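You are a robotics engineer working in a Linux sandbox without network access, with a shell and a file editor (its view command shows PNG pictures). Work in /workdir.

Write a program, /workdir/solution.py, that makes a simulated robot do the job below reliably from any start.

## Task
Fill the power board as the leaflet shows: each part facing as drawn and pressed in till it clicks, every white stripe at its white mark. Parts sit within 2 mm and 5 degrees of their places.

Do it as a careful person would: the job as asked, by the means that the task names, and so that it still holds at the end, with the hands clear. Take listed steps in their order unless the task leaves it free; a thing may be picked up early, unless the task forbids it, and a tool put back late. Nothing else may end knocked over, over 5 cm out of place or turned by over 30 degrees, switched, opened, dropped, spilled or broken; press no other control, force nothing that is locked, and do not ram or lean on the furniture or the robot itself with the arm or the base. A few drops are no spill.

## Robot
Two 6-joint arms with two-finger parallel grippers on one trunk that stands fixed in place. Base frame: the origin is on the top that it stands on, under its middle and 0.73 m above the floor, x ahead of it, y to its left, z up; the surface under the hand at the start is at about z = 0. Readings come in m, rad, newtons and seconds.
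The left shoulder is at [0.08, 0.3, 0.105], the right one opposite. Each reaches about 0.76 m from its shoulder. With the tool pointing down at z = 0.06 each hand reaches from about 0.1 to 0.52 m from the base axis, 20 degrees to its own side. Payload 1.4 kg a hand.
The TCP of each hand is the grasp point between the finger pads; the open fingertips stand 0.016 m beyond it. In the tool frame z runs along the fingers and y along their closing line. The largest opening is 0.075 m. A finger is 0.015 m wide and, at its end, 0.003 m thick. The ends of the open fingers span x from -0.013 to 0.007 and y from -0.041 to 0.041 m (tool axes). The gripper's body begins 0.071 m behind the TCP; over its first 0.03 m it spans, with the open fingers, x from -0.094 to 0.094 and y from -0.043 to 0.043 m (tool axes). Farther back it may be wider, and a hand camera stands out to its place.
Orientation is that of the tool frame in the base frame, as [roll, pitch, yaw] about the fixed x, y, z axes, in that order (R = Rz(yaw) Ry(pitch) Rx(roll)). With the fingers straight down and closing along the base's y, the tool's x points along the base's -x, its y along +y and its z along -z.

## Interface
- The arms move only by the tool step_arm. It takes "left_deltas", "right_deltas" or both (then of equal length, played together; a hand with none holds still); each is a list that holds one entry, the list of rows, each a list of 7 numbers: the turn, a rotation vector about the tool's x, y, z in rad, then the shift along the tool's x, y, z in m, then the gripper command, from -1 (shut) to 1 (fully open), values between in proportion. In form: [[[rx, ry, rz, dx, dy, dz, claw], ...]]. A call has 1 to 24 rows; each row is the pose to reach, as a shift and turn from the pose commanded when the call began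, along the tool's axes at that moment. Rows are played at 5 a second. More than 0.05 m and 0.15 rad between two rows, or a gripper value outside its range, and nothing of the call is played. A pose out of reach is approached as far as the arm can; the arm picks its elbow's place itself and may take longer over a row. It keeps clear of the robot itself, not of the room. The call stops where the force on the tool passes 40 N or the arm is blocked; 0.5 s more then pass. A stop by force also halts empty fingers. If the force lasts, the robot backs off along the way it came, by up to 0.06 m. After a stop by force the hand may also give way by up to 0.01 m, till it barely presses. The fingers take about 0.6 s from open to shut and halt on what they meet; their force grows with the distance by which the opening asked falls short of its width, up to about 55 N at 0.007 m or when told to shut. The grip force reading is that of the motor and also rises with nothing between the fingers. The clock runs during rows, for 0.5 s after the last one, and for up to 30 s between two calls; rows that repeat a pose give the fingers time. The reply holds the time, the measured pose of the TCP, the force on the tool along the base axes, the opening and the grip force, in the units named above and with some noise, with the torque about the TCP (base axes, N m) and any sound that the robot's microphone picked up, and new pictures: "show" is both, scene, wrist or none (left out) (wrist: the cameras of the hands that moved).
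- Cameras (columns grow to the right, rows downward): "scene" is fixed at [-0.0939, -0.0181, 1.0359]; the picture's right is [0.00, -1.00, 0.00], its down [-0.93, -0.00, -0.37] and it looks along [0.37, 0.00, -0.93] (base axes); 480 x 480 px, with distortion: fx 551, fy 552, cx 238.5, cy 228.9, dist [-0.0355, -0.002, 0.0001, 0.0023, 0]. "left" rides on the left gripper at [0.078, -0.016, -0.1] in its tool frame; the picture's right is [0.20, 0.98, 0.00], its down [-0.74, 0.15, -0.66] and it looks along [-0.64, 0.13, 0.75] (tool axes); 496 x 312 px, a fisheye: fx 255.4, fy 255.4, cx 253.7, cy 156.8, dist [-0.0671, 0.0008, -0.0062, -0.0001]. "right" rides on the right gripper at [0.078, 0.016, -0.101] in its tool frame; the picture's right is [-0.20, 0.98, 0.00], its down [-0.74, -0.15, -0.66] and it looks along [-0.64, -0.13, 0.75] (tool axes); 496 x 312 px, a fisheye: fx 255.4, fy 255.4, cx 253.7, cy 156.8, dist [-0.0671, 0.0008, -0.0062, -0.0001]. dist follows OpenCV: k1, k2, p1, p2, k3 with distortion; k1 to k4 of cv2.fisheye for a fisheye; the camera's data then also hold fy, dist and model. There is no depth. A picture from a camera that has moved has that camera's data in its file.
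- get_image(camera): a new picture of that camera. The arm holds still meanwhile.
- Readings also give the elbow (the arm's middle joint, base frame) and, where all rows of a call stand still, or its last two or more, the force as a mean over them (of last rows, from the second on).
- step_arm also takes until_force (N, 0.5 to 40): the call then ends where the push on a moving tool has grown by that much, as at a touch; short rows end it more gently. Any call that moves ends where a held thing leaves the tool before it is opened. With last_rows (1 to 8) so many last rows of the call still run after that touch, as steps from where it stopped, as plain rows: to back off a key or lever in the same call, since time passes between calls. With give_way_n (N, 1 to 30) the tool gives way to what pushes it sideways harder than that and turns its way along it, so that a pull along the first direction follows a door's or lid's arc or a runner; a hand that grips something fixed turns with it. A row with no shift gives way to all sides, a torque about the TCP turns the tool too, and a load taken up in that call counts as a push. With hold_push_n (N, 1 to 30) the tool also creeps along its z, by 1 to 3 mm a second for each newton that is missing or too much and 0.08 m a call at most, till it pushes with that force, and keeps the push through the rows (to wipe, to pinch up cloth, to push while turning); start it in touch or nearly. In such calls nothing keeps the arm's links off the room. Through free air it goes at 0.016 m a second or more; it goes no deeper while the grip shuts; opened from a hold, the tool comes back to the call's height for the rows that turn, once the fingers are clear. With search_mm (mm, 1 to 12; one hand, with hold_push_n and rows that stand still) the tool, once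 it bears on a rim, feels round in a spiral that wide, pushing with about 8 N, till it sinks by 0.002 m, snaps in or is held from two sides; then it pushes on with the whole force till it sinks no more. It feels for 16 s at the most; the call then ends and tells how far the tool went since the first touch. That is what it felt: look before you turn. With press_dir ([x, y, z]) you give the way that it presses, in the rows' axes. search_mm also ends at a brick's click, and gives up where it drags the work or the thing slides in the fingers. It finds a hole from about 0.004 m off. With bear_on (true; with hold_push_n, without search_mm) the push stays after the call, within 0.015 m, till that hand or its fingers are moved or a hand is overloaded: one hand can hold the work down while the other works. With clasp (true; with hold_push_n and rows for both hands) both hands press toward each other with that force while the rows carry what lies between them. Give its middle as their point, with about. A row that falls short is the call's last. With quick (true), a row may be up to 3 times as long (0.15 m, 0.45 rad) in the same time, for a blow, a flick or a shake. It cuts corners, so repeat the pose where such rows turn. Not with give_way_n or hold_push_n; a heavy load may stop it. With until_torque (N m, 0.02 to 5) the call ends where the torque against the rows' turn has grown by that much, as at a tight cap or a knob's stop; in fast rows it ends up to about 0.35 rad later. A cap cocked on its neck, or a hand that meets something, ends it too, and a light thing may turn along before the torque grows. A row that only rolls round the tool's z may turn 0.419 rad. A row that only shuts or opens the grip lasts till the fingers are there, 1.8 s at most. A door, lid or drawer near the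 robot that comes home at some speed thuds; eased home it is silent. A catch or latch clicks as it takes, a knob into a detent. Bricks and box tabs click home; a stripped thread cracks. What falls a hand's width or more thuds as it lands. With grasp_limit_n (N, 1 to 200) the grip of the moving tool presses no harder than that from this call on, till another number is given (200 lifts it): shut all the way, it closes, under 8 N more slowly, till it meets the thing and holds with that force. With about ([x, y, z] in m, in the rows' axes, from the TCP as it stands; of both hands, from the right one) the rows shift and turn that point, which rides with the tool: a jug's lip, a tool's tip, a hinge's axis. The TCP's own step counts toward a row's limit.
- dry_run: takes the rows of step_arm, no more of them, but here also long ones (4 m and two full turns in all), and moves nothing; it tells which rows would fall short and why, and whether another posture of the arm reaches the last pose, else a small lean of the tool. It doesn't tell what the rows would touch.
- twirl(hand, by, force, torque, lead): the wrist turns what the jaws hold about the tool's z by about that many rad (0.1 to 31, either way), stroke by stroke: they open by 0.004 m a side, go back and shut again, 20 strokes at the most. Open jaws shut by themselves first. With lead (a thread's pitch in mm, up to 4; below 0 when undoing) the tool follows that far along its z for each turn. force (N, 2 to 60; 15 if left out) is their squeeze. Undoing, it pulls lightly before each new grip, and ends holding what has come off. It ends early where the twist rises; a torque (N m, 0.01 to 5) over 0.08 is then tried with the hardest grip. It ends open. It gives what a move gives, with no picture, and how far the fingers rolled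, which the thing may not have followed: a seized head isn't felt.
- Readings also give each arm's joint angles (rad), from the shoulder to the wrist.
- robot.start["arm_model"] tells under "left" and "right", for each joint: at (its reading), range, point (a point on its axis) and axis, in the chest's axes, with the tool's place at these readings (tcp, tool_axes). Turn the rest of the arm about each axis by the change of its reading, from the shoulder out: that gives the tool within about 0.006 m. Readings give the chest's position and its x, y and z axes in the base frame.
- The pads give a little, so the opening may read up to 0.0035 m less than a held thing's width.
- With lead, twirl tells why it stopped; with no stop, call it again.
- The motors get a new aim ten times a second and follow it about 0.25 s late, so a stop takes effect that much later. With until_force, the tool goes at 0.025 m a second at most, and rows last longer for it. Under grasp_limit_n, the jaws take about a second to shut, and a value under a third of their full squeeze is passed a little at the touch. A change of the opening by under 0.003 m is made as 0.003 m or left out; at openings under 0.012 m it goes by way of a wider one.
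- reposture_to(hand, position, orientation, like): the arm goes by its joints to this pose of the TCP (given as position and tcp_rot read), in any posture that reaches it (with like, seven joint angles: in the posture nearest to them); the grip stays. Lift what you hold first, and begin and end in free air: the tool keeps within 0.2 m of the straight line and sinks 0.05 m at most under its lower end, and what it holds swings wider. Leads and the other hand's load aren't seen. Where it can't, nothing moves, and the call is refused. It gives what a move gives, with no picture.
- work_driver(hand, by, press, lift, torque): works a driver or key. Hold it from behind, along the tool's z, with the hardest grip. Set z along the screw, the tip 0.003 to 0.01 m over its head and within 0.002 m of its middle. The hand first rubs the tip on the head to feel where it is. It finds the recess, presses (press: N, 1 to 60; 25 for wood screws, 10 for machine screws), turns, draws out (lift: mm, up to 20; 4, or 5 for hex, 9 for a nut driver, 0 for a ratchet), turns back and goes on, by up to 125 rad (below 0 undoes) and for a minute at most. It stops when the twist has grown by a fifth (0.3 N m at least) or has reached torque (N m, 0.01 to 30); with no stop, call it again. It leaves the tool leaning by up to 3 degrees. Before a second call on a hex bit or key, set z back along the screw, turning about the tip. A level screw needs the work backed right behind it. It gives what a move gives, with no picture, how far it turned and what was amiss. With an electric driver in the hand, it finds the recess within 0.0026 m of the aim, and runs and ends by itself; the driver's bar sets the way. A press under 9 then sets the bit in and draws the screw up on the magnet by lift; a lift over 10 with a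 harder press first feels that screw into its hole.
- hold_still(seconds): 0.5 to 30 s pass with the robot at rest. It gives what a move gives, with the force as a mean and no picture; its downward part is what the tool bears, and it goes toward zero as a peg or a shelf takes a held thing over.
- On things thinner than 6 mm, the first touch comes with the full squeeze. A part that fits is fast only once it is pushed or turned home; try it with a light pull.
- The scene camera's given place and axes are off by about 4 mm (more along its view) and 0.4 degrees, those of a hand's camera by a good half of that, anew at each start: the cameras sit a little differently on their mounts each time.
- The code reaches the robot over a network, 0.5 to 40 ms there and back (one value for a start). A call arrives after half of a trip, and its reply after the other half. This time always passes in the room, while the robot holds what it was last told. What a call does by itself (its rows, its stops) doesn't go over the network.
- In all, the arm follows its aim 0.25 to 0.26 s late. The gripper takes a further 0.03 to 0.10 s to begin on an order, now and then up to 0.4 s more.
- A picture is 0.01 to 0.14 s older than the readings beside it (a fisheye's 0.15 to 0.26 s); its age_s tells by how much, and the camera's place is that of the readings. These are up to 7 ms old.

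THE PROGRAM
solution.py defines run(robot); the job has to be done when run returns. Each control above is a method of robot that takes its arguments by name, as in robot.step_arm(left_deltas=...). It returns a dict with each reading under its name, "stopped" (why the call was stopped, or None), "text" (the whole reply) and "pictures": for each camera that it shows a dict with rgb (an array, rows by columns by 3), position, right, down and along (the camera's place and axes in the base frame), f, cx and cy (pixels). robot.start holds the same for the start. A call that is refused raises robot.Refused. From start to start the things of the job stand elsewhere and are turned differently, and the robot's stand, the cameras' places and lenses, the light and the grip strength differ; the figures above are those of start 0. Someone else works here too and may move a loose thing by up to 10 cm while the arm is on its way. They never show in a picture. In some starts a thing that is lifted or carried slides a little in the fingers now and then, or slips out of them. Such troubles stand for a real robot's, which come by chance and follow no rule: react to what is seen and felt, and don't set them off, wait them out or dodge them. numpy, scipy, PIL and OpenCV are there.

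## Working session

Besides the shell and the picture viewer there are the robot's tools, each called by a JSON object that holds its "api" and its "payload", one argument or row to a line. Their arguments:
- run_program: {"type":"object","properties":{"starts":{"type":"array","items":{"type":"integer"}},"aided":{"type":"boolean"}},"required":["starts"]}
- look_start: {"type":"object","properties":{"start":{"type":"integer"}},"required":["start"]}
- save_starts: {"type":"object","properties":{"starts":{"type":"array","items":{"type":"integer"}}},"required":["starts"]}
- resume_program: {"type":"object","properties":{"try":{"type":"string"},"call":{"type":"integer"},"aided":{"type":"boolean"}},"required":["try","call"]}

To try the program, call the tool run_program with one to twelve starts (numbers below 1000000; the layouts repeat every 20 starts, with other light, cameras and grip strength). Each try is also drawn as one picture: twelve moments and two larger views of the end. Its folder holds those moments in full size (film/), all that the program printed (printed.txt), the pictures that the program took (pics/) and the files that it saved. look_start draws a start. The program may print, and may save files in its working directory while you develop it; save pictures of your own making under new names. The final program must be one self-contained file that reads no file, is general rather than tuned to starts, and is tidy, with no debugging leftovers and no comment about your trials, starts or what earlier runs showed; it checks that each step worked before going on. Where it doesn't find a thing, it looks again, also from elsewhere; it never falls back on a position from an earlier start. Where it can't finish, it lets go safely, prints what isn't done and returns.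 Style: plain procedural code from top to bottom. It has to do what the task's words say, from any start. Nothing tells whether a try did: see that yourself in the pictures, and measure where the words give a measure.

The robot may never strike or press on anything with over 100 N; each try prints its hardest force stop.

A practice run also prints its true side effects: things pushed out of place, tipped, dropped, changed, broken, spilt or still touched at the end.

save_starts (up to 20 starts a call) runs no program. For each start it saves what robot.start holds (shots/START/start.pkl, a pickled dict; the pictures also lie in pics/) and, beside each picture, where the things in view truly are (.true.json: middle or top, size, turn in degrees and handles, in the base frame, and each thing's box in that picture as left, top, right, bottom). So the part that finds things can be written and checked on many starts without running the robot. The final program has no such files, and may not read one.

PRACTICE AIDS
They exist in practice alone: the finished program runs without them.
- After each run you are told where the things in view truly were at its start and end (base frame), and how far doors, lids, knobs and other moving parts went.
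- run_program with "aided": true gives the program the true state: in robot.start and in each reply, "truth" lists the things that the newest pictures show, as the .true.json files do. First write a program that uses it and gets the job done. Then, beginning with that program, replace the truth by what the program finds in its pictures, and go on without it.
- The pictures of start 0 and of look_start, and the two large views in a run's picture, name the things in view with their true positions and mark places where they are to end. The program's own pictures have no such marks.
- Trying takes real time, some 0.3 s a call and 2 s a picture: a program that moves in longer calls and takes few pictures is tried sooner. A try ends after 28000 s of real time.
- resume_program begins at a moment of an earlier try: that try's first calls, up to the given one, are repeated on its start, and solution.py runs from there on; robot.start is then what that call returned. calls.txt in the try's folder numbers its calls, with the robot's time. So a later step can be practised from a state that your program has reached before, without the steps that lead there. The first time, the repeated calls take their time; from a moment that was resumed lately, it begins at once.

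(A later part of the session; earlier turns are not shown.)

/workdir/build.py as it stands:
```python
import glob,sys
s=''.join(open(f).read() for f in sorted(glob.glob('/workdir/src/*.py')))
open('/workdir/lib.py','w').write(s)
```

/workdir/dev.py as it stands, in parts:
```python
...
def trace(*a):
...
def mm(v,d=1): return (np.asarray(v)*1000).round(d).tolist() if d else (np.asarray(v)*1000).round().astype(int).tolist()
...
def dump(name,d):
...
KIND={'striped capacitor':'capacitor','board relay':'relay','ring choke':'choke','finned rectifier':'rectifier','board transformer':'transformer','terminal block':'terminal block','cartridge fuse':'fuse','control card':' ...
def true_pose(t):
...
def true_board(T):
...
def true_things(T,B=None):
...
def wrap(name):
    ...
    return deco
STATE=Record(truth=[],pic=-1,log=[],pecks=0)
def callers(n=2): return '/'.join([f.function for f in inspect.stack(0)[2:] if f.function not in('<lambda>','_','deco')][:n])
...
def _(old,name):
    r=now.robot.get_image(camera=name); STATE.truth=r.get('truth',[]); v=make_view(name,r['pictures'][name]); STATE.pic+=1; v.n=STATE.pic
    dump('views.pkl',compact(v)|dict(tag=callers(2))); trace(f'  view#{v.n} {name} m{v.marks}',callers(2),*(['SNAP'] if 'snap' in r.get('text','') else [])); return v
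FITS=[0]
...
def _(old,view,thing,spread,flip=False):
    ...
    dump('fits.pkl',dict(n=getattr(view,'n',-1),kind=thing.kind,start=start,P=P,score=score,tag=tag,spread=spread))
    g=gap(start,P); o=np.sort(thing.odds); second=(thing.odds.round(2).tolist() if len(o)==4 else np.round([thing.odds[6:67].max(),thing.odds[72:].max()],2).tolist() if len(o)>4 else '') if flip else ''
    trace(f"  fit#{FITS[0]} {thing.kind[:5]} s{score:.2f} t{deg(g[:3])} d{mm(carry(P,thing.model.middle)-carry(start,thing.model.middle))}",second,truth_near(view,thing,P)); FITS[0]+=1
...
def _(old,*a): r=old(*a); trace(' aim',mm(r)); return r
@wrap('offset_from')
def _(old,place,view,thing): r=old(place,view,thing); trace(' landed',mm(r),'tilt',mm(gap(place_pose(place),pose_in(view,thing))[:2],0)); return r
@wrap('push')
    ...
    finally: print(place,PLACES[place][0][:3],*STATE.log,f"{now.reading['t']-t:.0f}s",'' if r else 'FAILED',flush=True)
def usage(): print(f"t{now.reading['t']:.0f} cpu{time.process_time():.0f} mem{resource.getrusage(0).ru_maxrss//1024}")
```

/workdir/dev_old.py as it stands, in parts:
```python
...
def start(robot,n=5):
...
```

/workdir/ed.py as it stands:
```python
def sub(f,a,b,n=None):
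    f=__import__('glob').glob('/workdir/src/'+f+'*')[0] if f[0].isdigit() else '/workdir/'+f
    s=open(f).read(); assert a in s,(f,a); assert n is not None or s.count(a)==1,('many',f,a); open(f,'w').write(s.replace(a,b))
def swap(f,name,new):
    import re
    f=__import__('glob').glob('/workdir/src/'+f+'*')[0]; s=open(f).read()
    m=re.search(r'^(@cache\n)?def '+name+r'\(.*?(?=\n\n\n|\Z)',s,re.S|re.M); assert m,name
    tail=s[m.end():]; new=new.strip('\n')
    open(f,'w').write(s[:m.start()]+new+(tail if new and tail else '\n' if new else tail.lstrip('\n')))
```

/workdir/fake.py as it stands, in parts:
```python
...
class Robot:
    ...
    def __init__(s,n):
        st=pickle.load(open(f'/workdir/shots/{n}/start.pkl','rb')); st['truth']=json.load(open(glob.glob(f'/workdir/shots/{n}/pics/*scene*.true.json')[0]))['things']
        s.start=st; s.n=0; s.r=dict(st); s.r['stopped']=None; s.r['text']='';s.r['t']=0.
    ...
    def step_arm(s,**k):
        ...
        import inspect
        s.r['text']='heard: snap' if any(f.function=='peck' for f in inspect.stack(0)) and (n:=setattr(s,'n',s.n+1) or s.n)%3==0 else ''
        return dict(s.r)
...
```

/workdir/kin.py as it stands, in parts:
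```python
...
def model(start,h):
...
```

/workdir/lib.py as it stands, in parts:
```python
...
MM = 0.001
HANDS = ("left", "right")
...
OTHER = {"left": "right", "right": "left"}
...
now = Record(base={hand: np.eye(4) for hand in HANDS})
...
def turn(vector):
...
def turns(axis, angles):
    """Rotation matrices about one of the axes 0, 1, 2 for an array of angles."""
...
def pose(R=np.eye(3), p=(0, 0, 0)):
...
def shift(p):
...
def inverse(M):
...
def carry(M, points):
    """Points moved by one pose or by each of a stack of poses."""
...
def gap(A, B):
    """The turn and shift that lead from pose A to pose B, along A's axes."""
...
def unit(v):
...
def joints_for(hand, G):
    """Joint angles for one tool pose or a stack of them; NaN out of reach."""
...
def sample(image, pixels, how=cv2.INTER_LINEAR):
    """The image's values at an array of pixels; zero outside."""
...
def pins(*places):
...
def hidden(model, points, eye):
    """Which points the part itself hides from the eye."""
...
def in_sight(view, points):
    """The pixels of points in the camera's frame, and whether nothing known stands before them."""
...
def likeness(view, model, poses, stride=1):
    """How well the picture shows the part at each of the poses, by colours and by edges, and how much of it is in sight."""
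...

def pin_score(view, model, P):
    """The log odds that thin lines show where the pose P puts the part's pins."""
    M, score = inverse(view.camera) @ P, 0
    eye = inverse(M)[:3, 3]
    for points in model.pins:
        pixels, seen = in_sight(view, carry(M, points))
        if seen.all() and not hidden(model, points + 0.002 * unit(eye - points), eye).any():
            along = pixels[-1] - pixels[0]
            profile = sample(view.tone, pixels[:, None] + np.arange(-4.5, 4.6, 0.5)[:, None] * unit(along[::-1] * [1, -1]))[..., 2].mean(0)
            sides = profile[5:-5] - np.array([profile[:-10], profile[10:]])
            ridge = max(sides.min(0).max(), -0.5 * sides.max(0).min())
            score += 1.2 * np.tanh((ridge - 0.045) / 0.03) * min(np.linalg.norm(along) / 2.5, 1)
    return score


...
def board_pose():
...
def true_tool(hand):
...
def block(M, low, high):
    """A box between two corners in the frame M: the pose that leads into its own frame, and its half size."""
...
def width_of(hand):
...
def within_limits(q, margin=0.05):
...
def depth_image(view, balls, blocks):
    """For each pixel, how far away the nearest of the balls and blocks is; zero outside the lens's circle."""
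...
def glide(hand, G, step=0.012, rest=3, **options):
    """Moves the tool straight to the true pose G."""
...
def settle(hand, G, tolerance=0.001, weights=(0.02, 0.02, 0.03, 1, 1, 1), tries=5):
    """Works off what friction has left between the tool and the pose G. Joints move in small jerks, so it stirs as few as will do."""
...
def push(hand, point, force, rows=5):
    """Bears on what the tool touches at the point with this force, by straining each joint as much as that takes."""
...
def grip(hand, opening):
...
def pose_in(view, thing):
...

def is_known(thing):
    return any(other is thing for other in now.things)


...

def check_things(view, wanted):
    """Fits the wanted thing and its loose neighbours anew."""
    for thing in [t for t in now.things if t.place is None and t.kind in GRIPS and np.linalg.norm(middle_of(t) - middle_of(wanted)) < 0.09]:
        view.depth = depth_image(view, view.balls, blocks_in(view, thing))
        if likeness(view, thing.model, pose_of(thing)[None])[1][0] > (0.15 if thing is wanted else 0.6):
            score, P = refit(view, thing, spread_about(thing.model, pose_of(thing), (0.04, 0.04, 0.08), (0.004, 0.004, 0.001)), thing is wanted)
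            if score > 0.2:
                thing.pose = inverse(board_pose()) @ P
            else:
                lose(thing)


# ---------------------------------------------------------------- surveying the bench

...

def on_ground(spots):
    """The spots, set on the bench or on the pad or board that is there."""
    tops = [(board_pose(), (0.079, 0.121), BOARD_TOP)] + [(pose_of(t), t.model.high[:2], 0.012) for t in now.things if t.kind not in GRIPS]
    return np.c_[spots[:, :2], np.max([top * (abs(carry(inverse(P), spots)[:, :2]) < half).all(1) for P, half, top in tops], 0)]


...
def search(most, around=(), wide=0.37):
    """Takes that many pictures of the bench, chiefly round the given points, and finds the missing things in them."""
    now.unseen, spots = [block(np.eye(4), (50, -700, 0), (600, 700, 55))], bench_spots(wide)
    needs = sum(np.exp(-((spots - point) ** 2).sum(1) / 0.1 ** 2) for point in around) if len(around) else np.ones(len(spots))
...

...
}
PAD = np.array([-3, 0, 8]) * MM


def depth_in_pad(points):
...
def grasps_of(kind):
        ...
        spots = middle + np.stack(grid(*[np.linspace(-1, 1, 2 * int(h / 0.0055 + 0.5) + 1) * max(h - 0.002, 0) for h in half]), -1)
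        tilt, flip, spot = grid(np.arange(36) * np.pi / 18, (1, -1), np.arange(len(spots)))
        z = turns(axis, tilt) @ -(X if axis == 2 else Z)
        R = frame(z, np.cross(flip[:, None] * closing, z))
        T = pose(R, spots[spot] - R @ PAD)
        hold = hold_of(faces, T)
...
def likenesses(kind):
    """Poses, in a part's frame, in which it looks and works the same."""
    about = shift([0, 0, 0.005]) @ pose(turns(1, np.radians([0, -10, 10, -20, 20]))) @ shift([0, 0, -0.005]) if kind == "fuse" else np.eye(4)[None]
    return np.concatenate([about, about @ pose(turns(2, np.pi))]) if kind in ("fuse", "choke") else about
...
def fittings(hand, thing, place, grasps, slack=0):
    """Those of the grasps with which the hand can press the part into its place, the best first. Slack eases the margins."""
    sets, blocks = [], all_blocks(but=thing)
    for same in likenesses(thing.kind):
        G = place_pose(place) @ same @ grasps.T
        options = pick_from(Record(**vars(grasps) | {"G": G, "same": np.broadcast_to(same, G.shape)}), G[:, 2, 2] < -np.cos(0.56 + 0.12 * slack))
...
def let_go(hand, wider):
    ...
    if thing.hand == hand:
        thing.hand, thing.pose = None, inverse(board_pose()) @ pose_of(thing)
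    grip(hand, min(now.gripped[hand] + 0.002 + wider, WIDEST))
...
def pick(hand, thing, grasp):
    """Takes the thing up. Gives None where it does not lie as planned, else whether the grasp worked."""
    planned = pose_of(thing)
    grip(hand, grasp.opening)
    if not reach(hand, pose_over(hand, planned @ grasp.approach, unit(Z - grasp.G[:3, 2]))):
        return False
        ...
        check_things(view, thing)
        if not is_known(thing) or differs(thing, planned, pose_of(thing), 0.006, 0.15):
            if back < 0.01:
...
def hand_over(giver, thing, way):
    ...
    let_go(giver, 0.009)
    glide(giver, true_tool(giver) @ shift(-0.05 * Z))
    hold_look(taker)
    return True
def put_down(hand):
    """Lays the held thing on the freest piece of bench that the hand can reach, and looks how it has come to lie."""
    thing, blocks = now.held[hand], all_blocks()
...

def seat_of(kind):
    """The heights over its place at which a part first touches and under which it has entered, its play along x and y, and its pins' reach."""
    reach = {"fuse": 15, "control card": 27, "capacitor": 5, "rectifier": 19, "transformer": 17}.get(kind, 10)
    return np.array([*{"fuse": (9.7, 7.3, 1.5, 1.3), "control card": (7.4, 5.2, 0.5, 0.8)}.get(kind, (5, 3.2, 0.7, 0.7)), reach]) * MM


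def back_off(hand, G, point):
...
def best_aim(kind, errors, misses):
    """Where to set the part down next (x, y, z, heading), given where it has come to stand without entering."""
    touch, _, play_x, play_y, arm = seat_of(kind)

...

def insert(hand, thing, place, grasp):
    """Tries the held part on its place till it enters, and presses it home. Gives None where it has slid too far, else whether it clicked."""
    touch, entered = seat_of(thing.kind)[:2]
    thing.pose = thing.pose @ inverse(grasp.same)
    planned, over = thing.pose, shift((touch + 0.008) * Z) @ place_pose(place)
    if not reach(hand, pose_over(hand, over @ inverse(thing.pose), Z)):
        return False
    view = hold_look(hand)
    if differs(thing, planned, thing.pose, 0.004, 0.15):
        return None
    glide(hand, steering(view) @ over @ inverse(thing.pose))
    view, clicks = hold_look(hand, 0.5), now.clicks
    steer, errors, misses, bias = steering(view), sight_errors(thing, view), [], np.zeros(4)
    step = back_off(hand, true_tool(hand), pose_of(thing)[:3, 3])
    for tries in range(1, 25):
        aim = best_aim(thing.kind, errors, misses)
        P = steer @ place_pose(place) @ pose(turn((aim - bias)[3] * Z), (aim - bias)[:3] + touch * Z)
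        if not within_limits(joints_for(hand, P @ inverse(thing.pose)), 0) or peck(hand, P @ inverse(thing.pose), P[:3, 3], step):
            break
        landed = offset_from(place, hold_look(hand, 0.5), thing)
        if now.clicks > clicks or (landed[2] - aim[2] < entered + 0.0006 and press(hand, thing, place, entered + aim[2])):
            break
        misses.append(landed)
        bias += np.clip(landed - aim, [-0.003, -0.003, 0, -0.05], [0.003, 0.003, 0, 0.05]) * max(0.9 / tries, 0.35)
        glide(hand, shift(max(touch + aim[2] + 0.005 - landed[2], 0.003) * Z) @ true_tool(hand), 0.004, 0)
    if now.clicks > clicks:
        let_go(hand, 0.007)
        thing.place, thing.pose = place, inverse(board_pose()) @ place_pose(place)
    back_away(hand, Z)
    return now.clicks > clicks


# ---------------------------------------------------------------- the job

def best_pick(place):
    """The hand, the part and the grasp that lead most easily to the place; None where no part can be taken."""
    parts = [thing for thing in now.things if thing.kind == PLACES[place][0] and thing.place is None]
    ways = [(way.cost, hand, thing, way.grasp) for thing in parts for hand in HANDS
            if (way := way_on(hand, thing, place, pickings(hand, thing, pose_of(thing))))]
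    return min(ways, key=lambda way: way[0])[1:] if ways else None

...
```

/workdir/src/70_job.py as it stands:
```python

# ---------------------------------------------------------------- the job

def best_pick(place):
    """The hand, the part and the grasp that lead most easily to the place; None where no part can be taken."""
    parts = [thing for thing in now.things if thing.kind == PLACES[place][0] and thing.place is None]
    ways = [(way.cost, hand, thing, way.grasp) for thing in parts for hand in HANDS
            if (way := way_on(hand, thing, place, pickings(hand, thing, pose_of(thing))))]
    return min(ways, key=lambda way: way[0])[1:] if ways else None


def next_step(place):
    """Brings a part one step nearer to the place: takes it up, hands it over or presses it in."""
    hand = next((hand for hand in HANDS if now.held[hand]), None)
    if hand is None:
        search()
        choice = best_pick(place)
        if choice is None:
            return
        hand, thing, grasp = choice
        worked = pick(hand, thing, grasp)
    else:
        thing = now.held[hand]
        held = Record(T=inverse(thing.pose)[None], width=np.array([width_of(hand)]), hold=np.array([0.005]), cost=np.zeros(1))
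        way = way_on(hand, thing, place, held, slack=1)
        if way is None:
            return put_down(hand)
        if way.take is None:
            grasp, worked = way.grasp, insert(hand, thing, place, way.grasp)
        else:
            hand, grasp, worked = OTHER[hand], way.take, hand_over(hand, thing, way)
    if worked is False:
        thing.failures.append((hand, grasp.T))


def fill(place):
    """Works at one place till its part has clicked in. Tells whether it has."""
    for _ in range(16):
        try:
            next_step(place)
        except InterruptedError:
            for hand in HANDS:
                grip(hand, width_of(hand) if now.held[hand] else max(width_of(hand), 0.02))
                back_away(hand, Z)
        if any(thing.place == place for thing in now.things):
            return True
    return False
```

```bash
cd /workdir && cat > /tmp/e3.py <<'EOF'
from ed import *
swap('15','pin_score','''
def pin_score(view, model, P):
    """The log odds that thin bright lines show where the pose P puts the part's pins."""
    M, scores = inverse(view.camera) @ P, []
    eye = inverse(M)[:3, 3]
    for points in model.pins:
        pixels, seen = in_sight(view, carry(M, points))
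        if seen.all() and not hidden(model, points + 0.002 * unit(eye - points), eye).any():
            along = pixels[-1] - pixels[0]
            profile = sample(view.tone, pixels[:, None] + np.arange(-4.5, 4.6, 0.5)[:, None] * unit(along[::-1] * [1, -1]))[..., 2].mean(0)
            ridge = (profile[5:-5] - np.maximum(profile[:-10], profile[10:])).max()
            scores.append(np.clip((ridge - 0.055) / 0.04, -0.5, 1) * min(np.linalg.norm(along) / 2.5, 1))
    return 1.5 * np.mean(scores) if scores else 0
''')
# ---- fuse grasps
sub('50','T = pose(R, spots[spot] - R @ PAD)','T = pose(R, spots[spot] - R @ (PAD + 0.005 * Z * (kind == "fuse")))')
sub('50','np.radians([0, -10, 10, -20, 20])','np.arange(36) * np.pi / 18')
sub('50','''    sets, blocks = [], all_blocks(but=thing)
    for same in likenesses(thing.kind):
        G = place_pose(place) @ same @ grasps.T''','''    sets, blocks, target = [], all_blocks(but=thing), place_pose(place)
    if thing.kind == "fuse":
        grasps, target = pick_from(grasps, grasps.width > 0.03), target @ shift(THROAT * Z)
    for same in likenesses(thing.kind):
        G = target @ same @ grasps.T''')
sub('50','''PAD = np.array([-3, 0, 8]) * MM''','''PAD = np.array([-3, 0, 8]) * MM
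# A fuse is held by its ends and set on its clips, this high over its place; the fingers don't fit any deeper.
THROAT = 0.0049''')
# ---- insertion
swap('60','seat_of','''
def seat_of(kind):
    """The height over its place at which a part stands when it misses, its play along x and y, and its pins' reach."""
    reach = {"fuse": 15, "control card": 27, "capacitor": 5, "rectifier": 19, "transformer": 17}.get(kind, 10)
    return np.array([*{"fuse": (7, 2.5, 1), "control card": (7.4, 0.9, 1)}.get(kind, (4.7, 1.1, 1.1)), reach]) * MM
''')
sub('60','touch, _, play_x, play_y, arm = seat_of(kind)','touch, play_x, play_y, arm = seat_of(kind)')
swap('60','press','''
def press(hand, point, stands=lambda: False):
    """Pushes ever harder at the point till the part clicks, unless it proves under a mild push to stand on its pins. Tells whether it clicked."""
    clicks, height = now.clicks, true_tool(hand)[2, 3]
    for force in (7, 12, 17, 22, 26, 30, 34):
        if push(hand, point, -force * Z, 3) or now.clicks > clicks or height - true_tool(hand)[2, 3] > 0.018 or (force == 12 and stands()):
            break
    push(hand, point, 0 * Z, 3)
    return now.clicks > clicks


def press_on_top(hand, thing):
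    """Lets go of the fuse on its clips and pushes it home with the shut fingertips. Tells whether it clicked."""
    let_go(hand, 0.006)
    glide(hand, shift(0.016 * Z) @ true_tool(hand), 0.006, 0)
    grip(hand, 0)
    view = look(hand)
    score, P = refit(view, thing, spread_about(thing.model, pose_of(thing), 0.03, 0.002))
    R, top = true_tool(hand)[:3, :3], carry(steering(view) @ P, thing.model.middle) + 0.005 * Z
    G = pose(R, top - R @ (PAD + 0.008 * Z))
    if score < 0.2:
        return False
    glide(hand, shift(0.004 * Z) @ G)
    settle(hand, shift(0.004 * Z) @ G, 0.0015)
    glide(hand, shift(-0.002 * Z) @ G, 0.004, free=False)
    return press(hand, top)
''')
swap('60','insert','''
def insert(hand, thing, place, grasp):
    """Tries the held part on its place till it enters, and presses it home. Gives None where it has slid too far, else whether it clicked."""
    touch, play_x, play_y = seat_of(thing.kind)[:3]
    thing.pose = thing.pose @ inverse(grasp.same)
    planned, over = thing.pose, shift((touch + 0.008) * Z) @ place_pose(place)
    park(OTHER[hand])
    if not reach(hand, pose_over(hand, over @ inverse(thing.pose), Z)):
        return False
    view = hold_look(hand)
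    if differs(thing, planned, thing.pose, 0.004, 0.15):
        return None
    glide(hand, steering(view) @ over @ inverse(thing.pose))
    view, clicks = hold_look(hand, 0.5), now.clicks
    steer, errors, misses, bias = steering(view), sight_errors(thing, view), [], np.zeros(4)
    step = back_off(hand, true_tool(hand), pose_of(thing)[:3, 3])
    for tries in range(1, 13):
        aim = best_aim(thing.kind, errors, misses)
        P = steer @ place_pose(place) @ pose(turn((aim - bias)[3] * Z), (aim - bias)[:3] + (THROAT if thing.kind == "fuse" else touch) * Z)
        if not within_limits(joints_for(hand, P @ inverse(thing.pose)), 0) or peck(hand, P @ inverse(thing.pose), P[:3, 3], step):
            break
        landed = offset_from(place, hand)
        if thing.kind == "fuse":
            if abs(landed[0]) < play_x and abs(landed[1]) < play_y and landed[2] < touch + 0.001 and now.clicks == clicks:
                press_on_top(hand, thing)
                break
        elif now.clicks == clicks and np.hypot(*(landed - aim)[:2]) < 0.004:
            press(hand, pose_of(thing)[:3, 3], lambda: offset_from(place, hand)[2] > landed[2] - 0.0009)
        if now.clicks > clicks:
            break
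        misses.append(landed)
        bias += np.clip(landed - aim, [-0.003, -0.003, 0, -0.05], [0.003, 0.003, 0, 0.05]) * max(0.9 / tries, 0.35)
        glide(hand, shift(max(touch + aim[2] + 0.005 - landed[2], 0.003) * Z) @ true_tool(hand), 0.004, 0)
    if now.clicks > clicks:
        if thing.hand:
            let_go(hand, 0.007)
        thing.place, thing.pose = place, inverse(board_pose()) @ place_pose(place)
    back_away(hand, Z)
    return now.clicks > clicks
''')
swap('60','offset_from','''
def offset_from(place, hand):
    """How far (x, y, z, heading) a new picture shows the held part from its place."""
    return gap(place_pose(place), pose_in(hold_look(hand, 0.5), now.held[hand]))[[3, 4, 5, 2]]
''')
sub('60','''    glide(giver, true_tool(giver) @ shift(-0.05 * Z))
    hold_look(taker)''','''    glide(giver, true_tool(giver) @ shift(-0.05 * Z), rest=0)
    glide(taker, true_tool(taker) @ shift(-0.03 * Z))
    hold_look(taker)''')
sub('60','''    planned = pose_of(thing)
    grip(hand, grasp.opening)''','''    planned = pose_of(thing)
    park(OTHER[hand])
    grip(hand, grasp.opening)''')
sub('60','''        if not is_known(thing) or differs(thing, planned, pose_of(thing), 0.006, 0.15):''','''        if thing.clearness is None or differs(thing, planned, pose_of(thing), 0.006, 0.15):''')
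sub('60','''    back_away(hand, Z)
    lose(thing)
''','''    back_away(hand, Z)
''')
sub('60','''"""Lays the held thing on the freest piece of bench that the hand can reach, and looks how it has come to lie."""''','''"""Lays the held thing on the freest piece of bench that the hand can reach."""''')
sub('60','''        thing.hand, thing.pose = None, inverse(board_pose()) @ pose_of(thing)''','''        thing.hand, thing.pose, thing.clearness = None, inverse(board_pose()) @ pose_of(thing), None''')
swap('45','is_known','')
swap('45','check_things','''
def check_things(view, wanted):
    """Fits the wanted thing and its loose neighbours anew. One that shows badly or has moved much has to be examined again."""
    for thing in [t for t in now.things if t.place is None and t.kind in GRIPS and np.linalg.norm(middle_of(t) - middle_of(wanted)) < 0.09]:
        view.depth = depth_image(view, view.balls, blocks_in(view, thing))
        before = pose_of(thing)
        if likeness(view, thing.model, before[None])[1][0] > (0.15 if thing is wanted else 0.6):
            score, P = refit(view, thing, spread_about(thing.model, before, (0.03, 0.03, 0.08), (0.004, 0.004, 0.001)), thing is wanted)
            if score < 0.45 * (thing.clearness or 0.6) or differs(thing, before, P, 0.009, 4):
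                thing.clearness = None
            else:
                thing.pose = inverse(board_pose()) @ P
''')
open('src/70_job.py','w').write('''

# ---------------------------------------------------------------- the job

def loose_parts(place):
    return [thing for thing in now.things if thing.kind == PLACES[place][0] and thing.place is None]


def take_stock(place):
    """Finds what has been lost, and makes sure how the parts for this place lie."""
    for attempt in range(4):
        if now.lost:
            lost, now.lost = now.lost, []
            search(4, lost)
        if not loose_parts(place):
            search(12, wide=0.44)
        for thing in loose_parts(place):
            if thing.clearness is None:
                examine(thing)
        if loose_parts(place) and not now.lost:
            break


def best_pick(place):
    """The hand, the part and the grasp that lead most easily to the place; None where no part can be taken."""
    ways = [(way.cost, hand, thing, way.grasp) for thing in loose_parts(place) for hand in HANDS
            if thing.clearness and (way := way_on(hand, thing, place, pickings(hand, thing, pose_of(thing))))]
    return min(ways, key=lambda way: way[0])[1:] if ways else None


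def next_step(place):
    """Brings a part one step nearer to the place: takes it up, hands it over or presses it in."""
    hand = next((hand for hand in HANDS if now.held[hand]), None)
    if hand is None:
        take_stock(place)
        choice = best_pick(place)
        if choice is None:
            for thing in loose_parts(place):
                thing.clearness = None
            return
        hand, thing, grasp = choice
        worked, thing.setbacks = pick(hand, thing, grasp), 0
        if worked is False:
            thing.clearness = None
    else:
        thing = now.held[hand]
        held = Record(T=inverse(thing.pose)[None], width=np.array([width_of(hand)]), hold=np.array([0.005]), cost=np.zeros(1))
        way = way_on(hand, thing, place, held, slack=1) if thing.setbacks < 5 else None
        if way is None:
            return put_down(hand)
        if way.take is None:
            grasp, worked = way.grasp, insert(hand, thing, place, way.grasp)
        else:
            hand, grasp, worked = OTHER[hand], way.take, hand_over(hand, thing, way)
        thing.setbacks += {True: 0.7, None: 1, False: 2}[worked]
    if worked is False:
        thing.failures.append((hand, grasp.T))


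def fill(place):
    """Works at one place till its part has clicked in. Tells whether it has."""
    for _ in range(24):
        try:
            next_step(place)
        except InterruptedError:
            for hand in HANDS:
                grip(hand, width_of(hand) if now.held[hand] else max(width_of(hand), 0.02))
                back_away(hand, Z)
        if any(thing.place == place for thing in now.things):
            return True
    return False


def get_ready():
    """Finds the board, learns how the arms err and finds the things on the bench. Tells whether the work can begin."""
    now.unseen = [UNSEEN]
    for hand in HANDS:
        park(hand)
    if not any(find_board() for _ in range(3)):
        return False
    for hand in HANDS:
        if not (learn_arm(hand) or learn_arm(hand)):
            return False
        park(hand)
    search(12)
    if any(map(missing, CUES)):
        search(10, wide=0.44)
    return True
''')
sub('47','[block(np.eye(4), (50, -700, 0), (600, 700, 55))], bench_spots(wide)','[UNSEEN], bench_spots(wide)')
sub('47','''

def on_ground''','''
# While things are missing, the arms keep this high over the whole bench.
UNSEEN = block(np.eye(4), (50, -700, 0), (600, 700, 55))


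def on_ground''')
sub('dev.py','np.round([thing.odds[6:67].max(),thing.odds[72:].max()],2)','np.round([thing.odds[3:34].max(),thing.odds[36:].max()],2)')
sub('dev.py','''def _(old,place,view,thing): r=old(place,view,thing); trace(' landed',mm(r),'tilt',mm(gap(place_pose(place),pose_in(view,thing))[:2],0)); return r''',
 '''def _(old,place,hand): r=old(place,hand); trace(' landed' if 'press' not in callers(1) else ' pressed',mm(r),'tilt',mm(gap(place_pose(place),pose_of(now.held[hand]))[:2],0)); return r
def judge(thing):
    T=[t for t in STATE.known.values() if KIND.get(t['name'])==thing.kind]; P=pose_of(thing); F=board_pose()@inverse(STATE.B)
    if not T: return 9,9
    t=min(T,key=lambda t:np.linalg.norm(carry(F,np.array(t['centre']))-middle_of(thing))); d=np.linalg.norm((carry(F,np.array(t['centre']))-middle_of(thing))[:3 if thing.kind in GRIPS else 2]); Q=F@true_pose(t); k=thing.kind
    S=likenesses(k) if k in GRIPS else pose(turns(2,np.array([0,np.pi])))
    return d,abs(min(np.linalg.norm(gap(Q@s,P)[:3]) for s in S) if k not in('fuse','capacitor') else np.arccos(min(abs(P[:3,1]@Q[:3,1]),1)) if k=='fuse' else np.arccos(P[2,2].clip(-1,1))-np.radians(t['tilt']))
@wrap('examine')
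def _(old,thing):
    trace('EXAMINE',thing.kind,now.reading['t'],mm(middle_of(thing),0)); STATE.known={}; old(thing); d,a=judge(thing)
    s=f"E{thing.clearness or 0:.1f}"+(f"({d*1000:.0f}/{np.degrees(a):.0f})" if (d>.005 or a>.12) and d<1 else ''); STATE.log.append(s); trace('=>',s,mm(middle_of(thing),0),thing.odds[:4].round(1))
    dump('fits.pkl',dict(n=STATE.pic,kind=thing.kind,start=pose_of(thing),P=pose_of(thing),score=thing.clearness or 0,tag='examine')); trace(f'  fit#{FITS[0]} examine'); FITS[0]+=1
@wrap('search')
def _(old,*a,**k):
    trace('SEARCH',a,now.reading['t']); STATE.known={}; before=list(now.things); old(*a,**k); new=[t for t in now.things if not any(t is b for b in before)]
    s=f"S{a[0]}+{len(new)}"+''.join(f"({t.kind[:3]}{d*1000:.0f}/{np.degrees(an):.0f})" for t in new for d,an in [judge(t)] if d>.012)+''.join('-'+k[:3] for k in CUES if missing(k)); STATE.log.append(s); trace('=>',s)
@wrap('press_on_top')
def _(old,*a): STATE.log.append('top'); trace(' TOP'); return old(*a)''')
sub('dev.py',"STATE.truth=r.get('truth',[]); v=","STATE.truth=r.get('truth',[]); STATE.known.update({(t['name'],tuple(np.round(t['centre'],2))):t for t in STATE.truth}); v=")
sub('dev.py',"STATE=Record(truth=[],pic=-1,log=[],pecks=0)","STATE=Record(truth=[],pic=-1,log=[],pecks=0,known={},limit=1e9)\nclass Overtime(Exception): pass")
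sub('dev.py',"def usage():","@wrap('next_step')\ndef _(old,place):\n    if now.reading['t']>STATE.limit: raise Overtime\n    return old(place)\ndef usage():")
EOF
PYTHONPATH=. python /tmp/e3.py && python build.py && cat > solution.py <<'EOF'
import sys; sys.path.insert(0,'/workdir')
from dev import *
START=int(os.getcwd().split('start')[-1])
ORDER={0:[0,7,8,9,10],1:[1,2,4,11,7],2:[0,5,6,8,9]}[START//20%3]
def run(robot):
  try:
    begin(robot); STATE.B=true_board(robot.start['truth'])
    print(get_ready(),*STATE.log,mm(now.errors[:3]-STATE.B[:3,3]),now.reading['t'])
    for place in ORDER:
        if now.reading['t']>900: break
        STATE.limit=now.reading['t']+220
        try: ok=fill(place)
        except Overtime: ok=False
        for h in HANDS:
            if now.held[h]: put_down(h)
    for h in HANDS: park(h)
  except Exception: print(traceback.format_exc()[-900:])
  usage()
EOF
cat > /tmp/smoke.py <<'EOF'
import sys,os,time
sys.path.insert(0,'/workdir')
import fake
os.makedirs('/tmp/x_start'+sys.argv[1],exist_ok=True); os.chdir('/tmp/x_start'+sys.argv[1]); os.system('rm -f *.pkl'); import solution; import lib,dev
from dev import *
old=lib.refit; lib.refit=lambda v,t,s,f=False: (1,[old(v,t,s,False),pose_in(v,t)][1])
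oldf=lib.find_things
def ff(views):
    oldf(views); now.things=true_things(r.start['truth'])
lib.find_things=ff
oldl=lib.locate
lib.locate=lambda v,k,s,e=(): (1,e[0]) if len(e) and oldl(v,k,s,e) else oldl(v,k,s,e)
lib.learn_arm=lambda h:True
r=fake.Robot(int(sys.argv[1])%20); t=time.time(); solution.run(r); print('sim',r.r['t'],'cpu',time.time()-t)
EOF
sed -i "s/f.function=='peck' for/f.function in('push',) for/" fake.py; timeout 500 python /tmp/smoke.py 0
```

```text
True S12+14 [-4.0, 8.0, 0.0] 59.0
0 fus E1.0 E1.0 Pr top -0N Ir1 54s 
7 con E1.0 Pr Hr 7N Il2 61s 
8 rec E1.0 Pr Hr -0N Il1 60s 
9 cap E1.0 E1.0 E1.0 Pl Hl 7N Ir2 81s 
10 cap Pl Hl -0N Ir1 52s 
t369 cpu46 mem322
sim 369.4000000000002 cpu 36.91732716560364
```

```bash
cd /workdir; free -m
```

```text
               total        used        free      shared  buff/cache   available
Mem:            3984         355        3357          13         513        3629
Swap:              0           0           0
```

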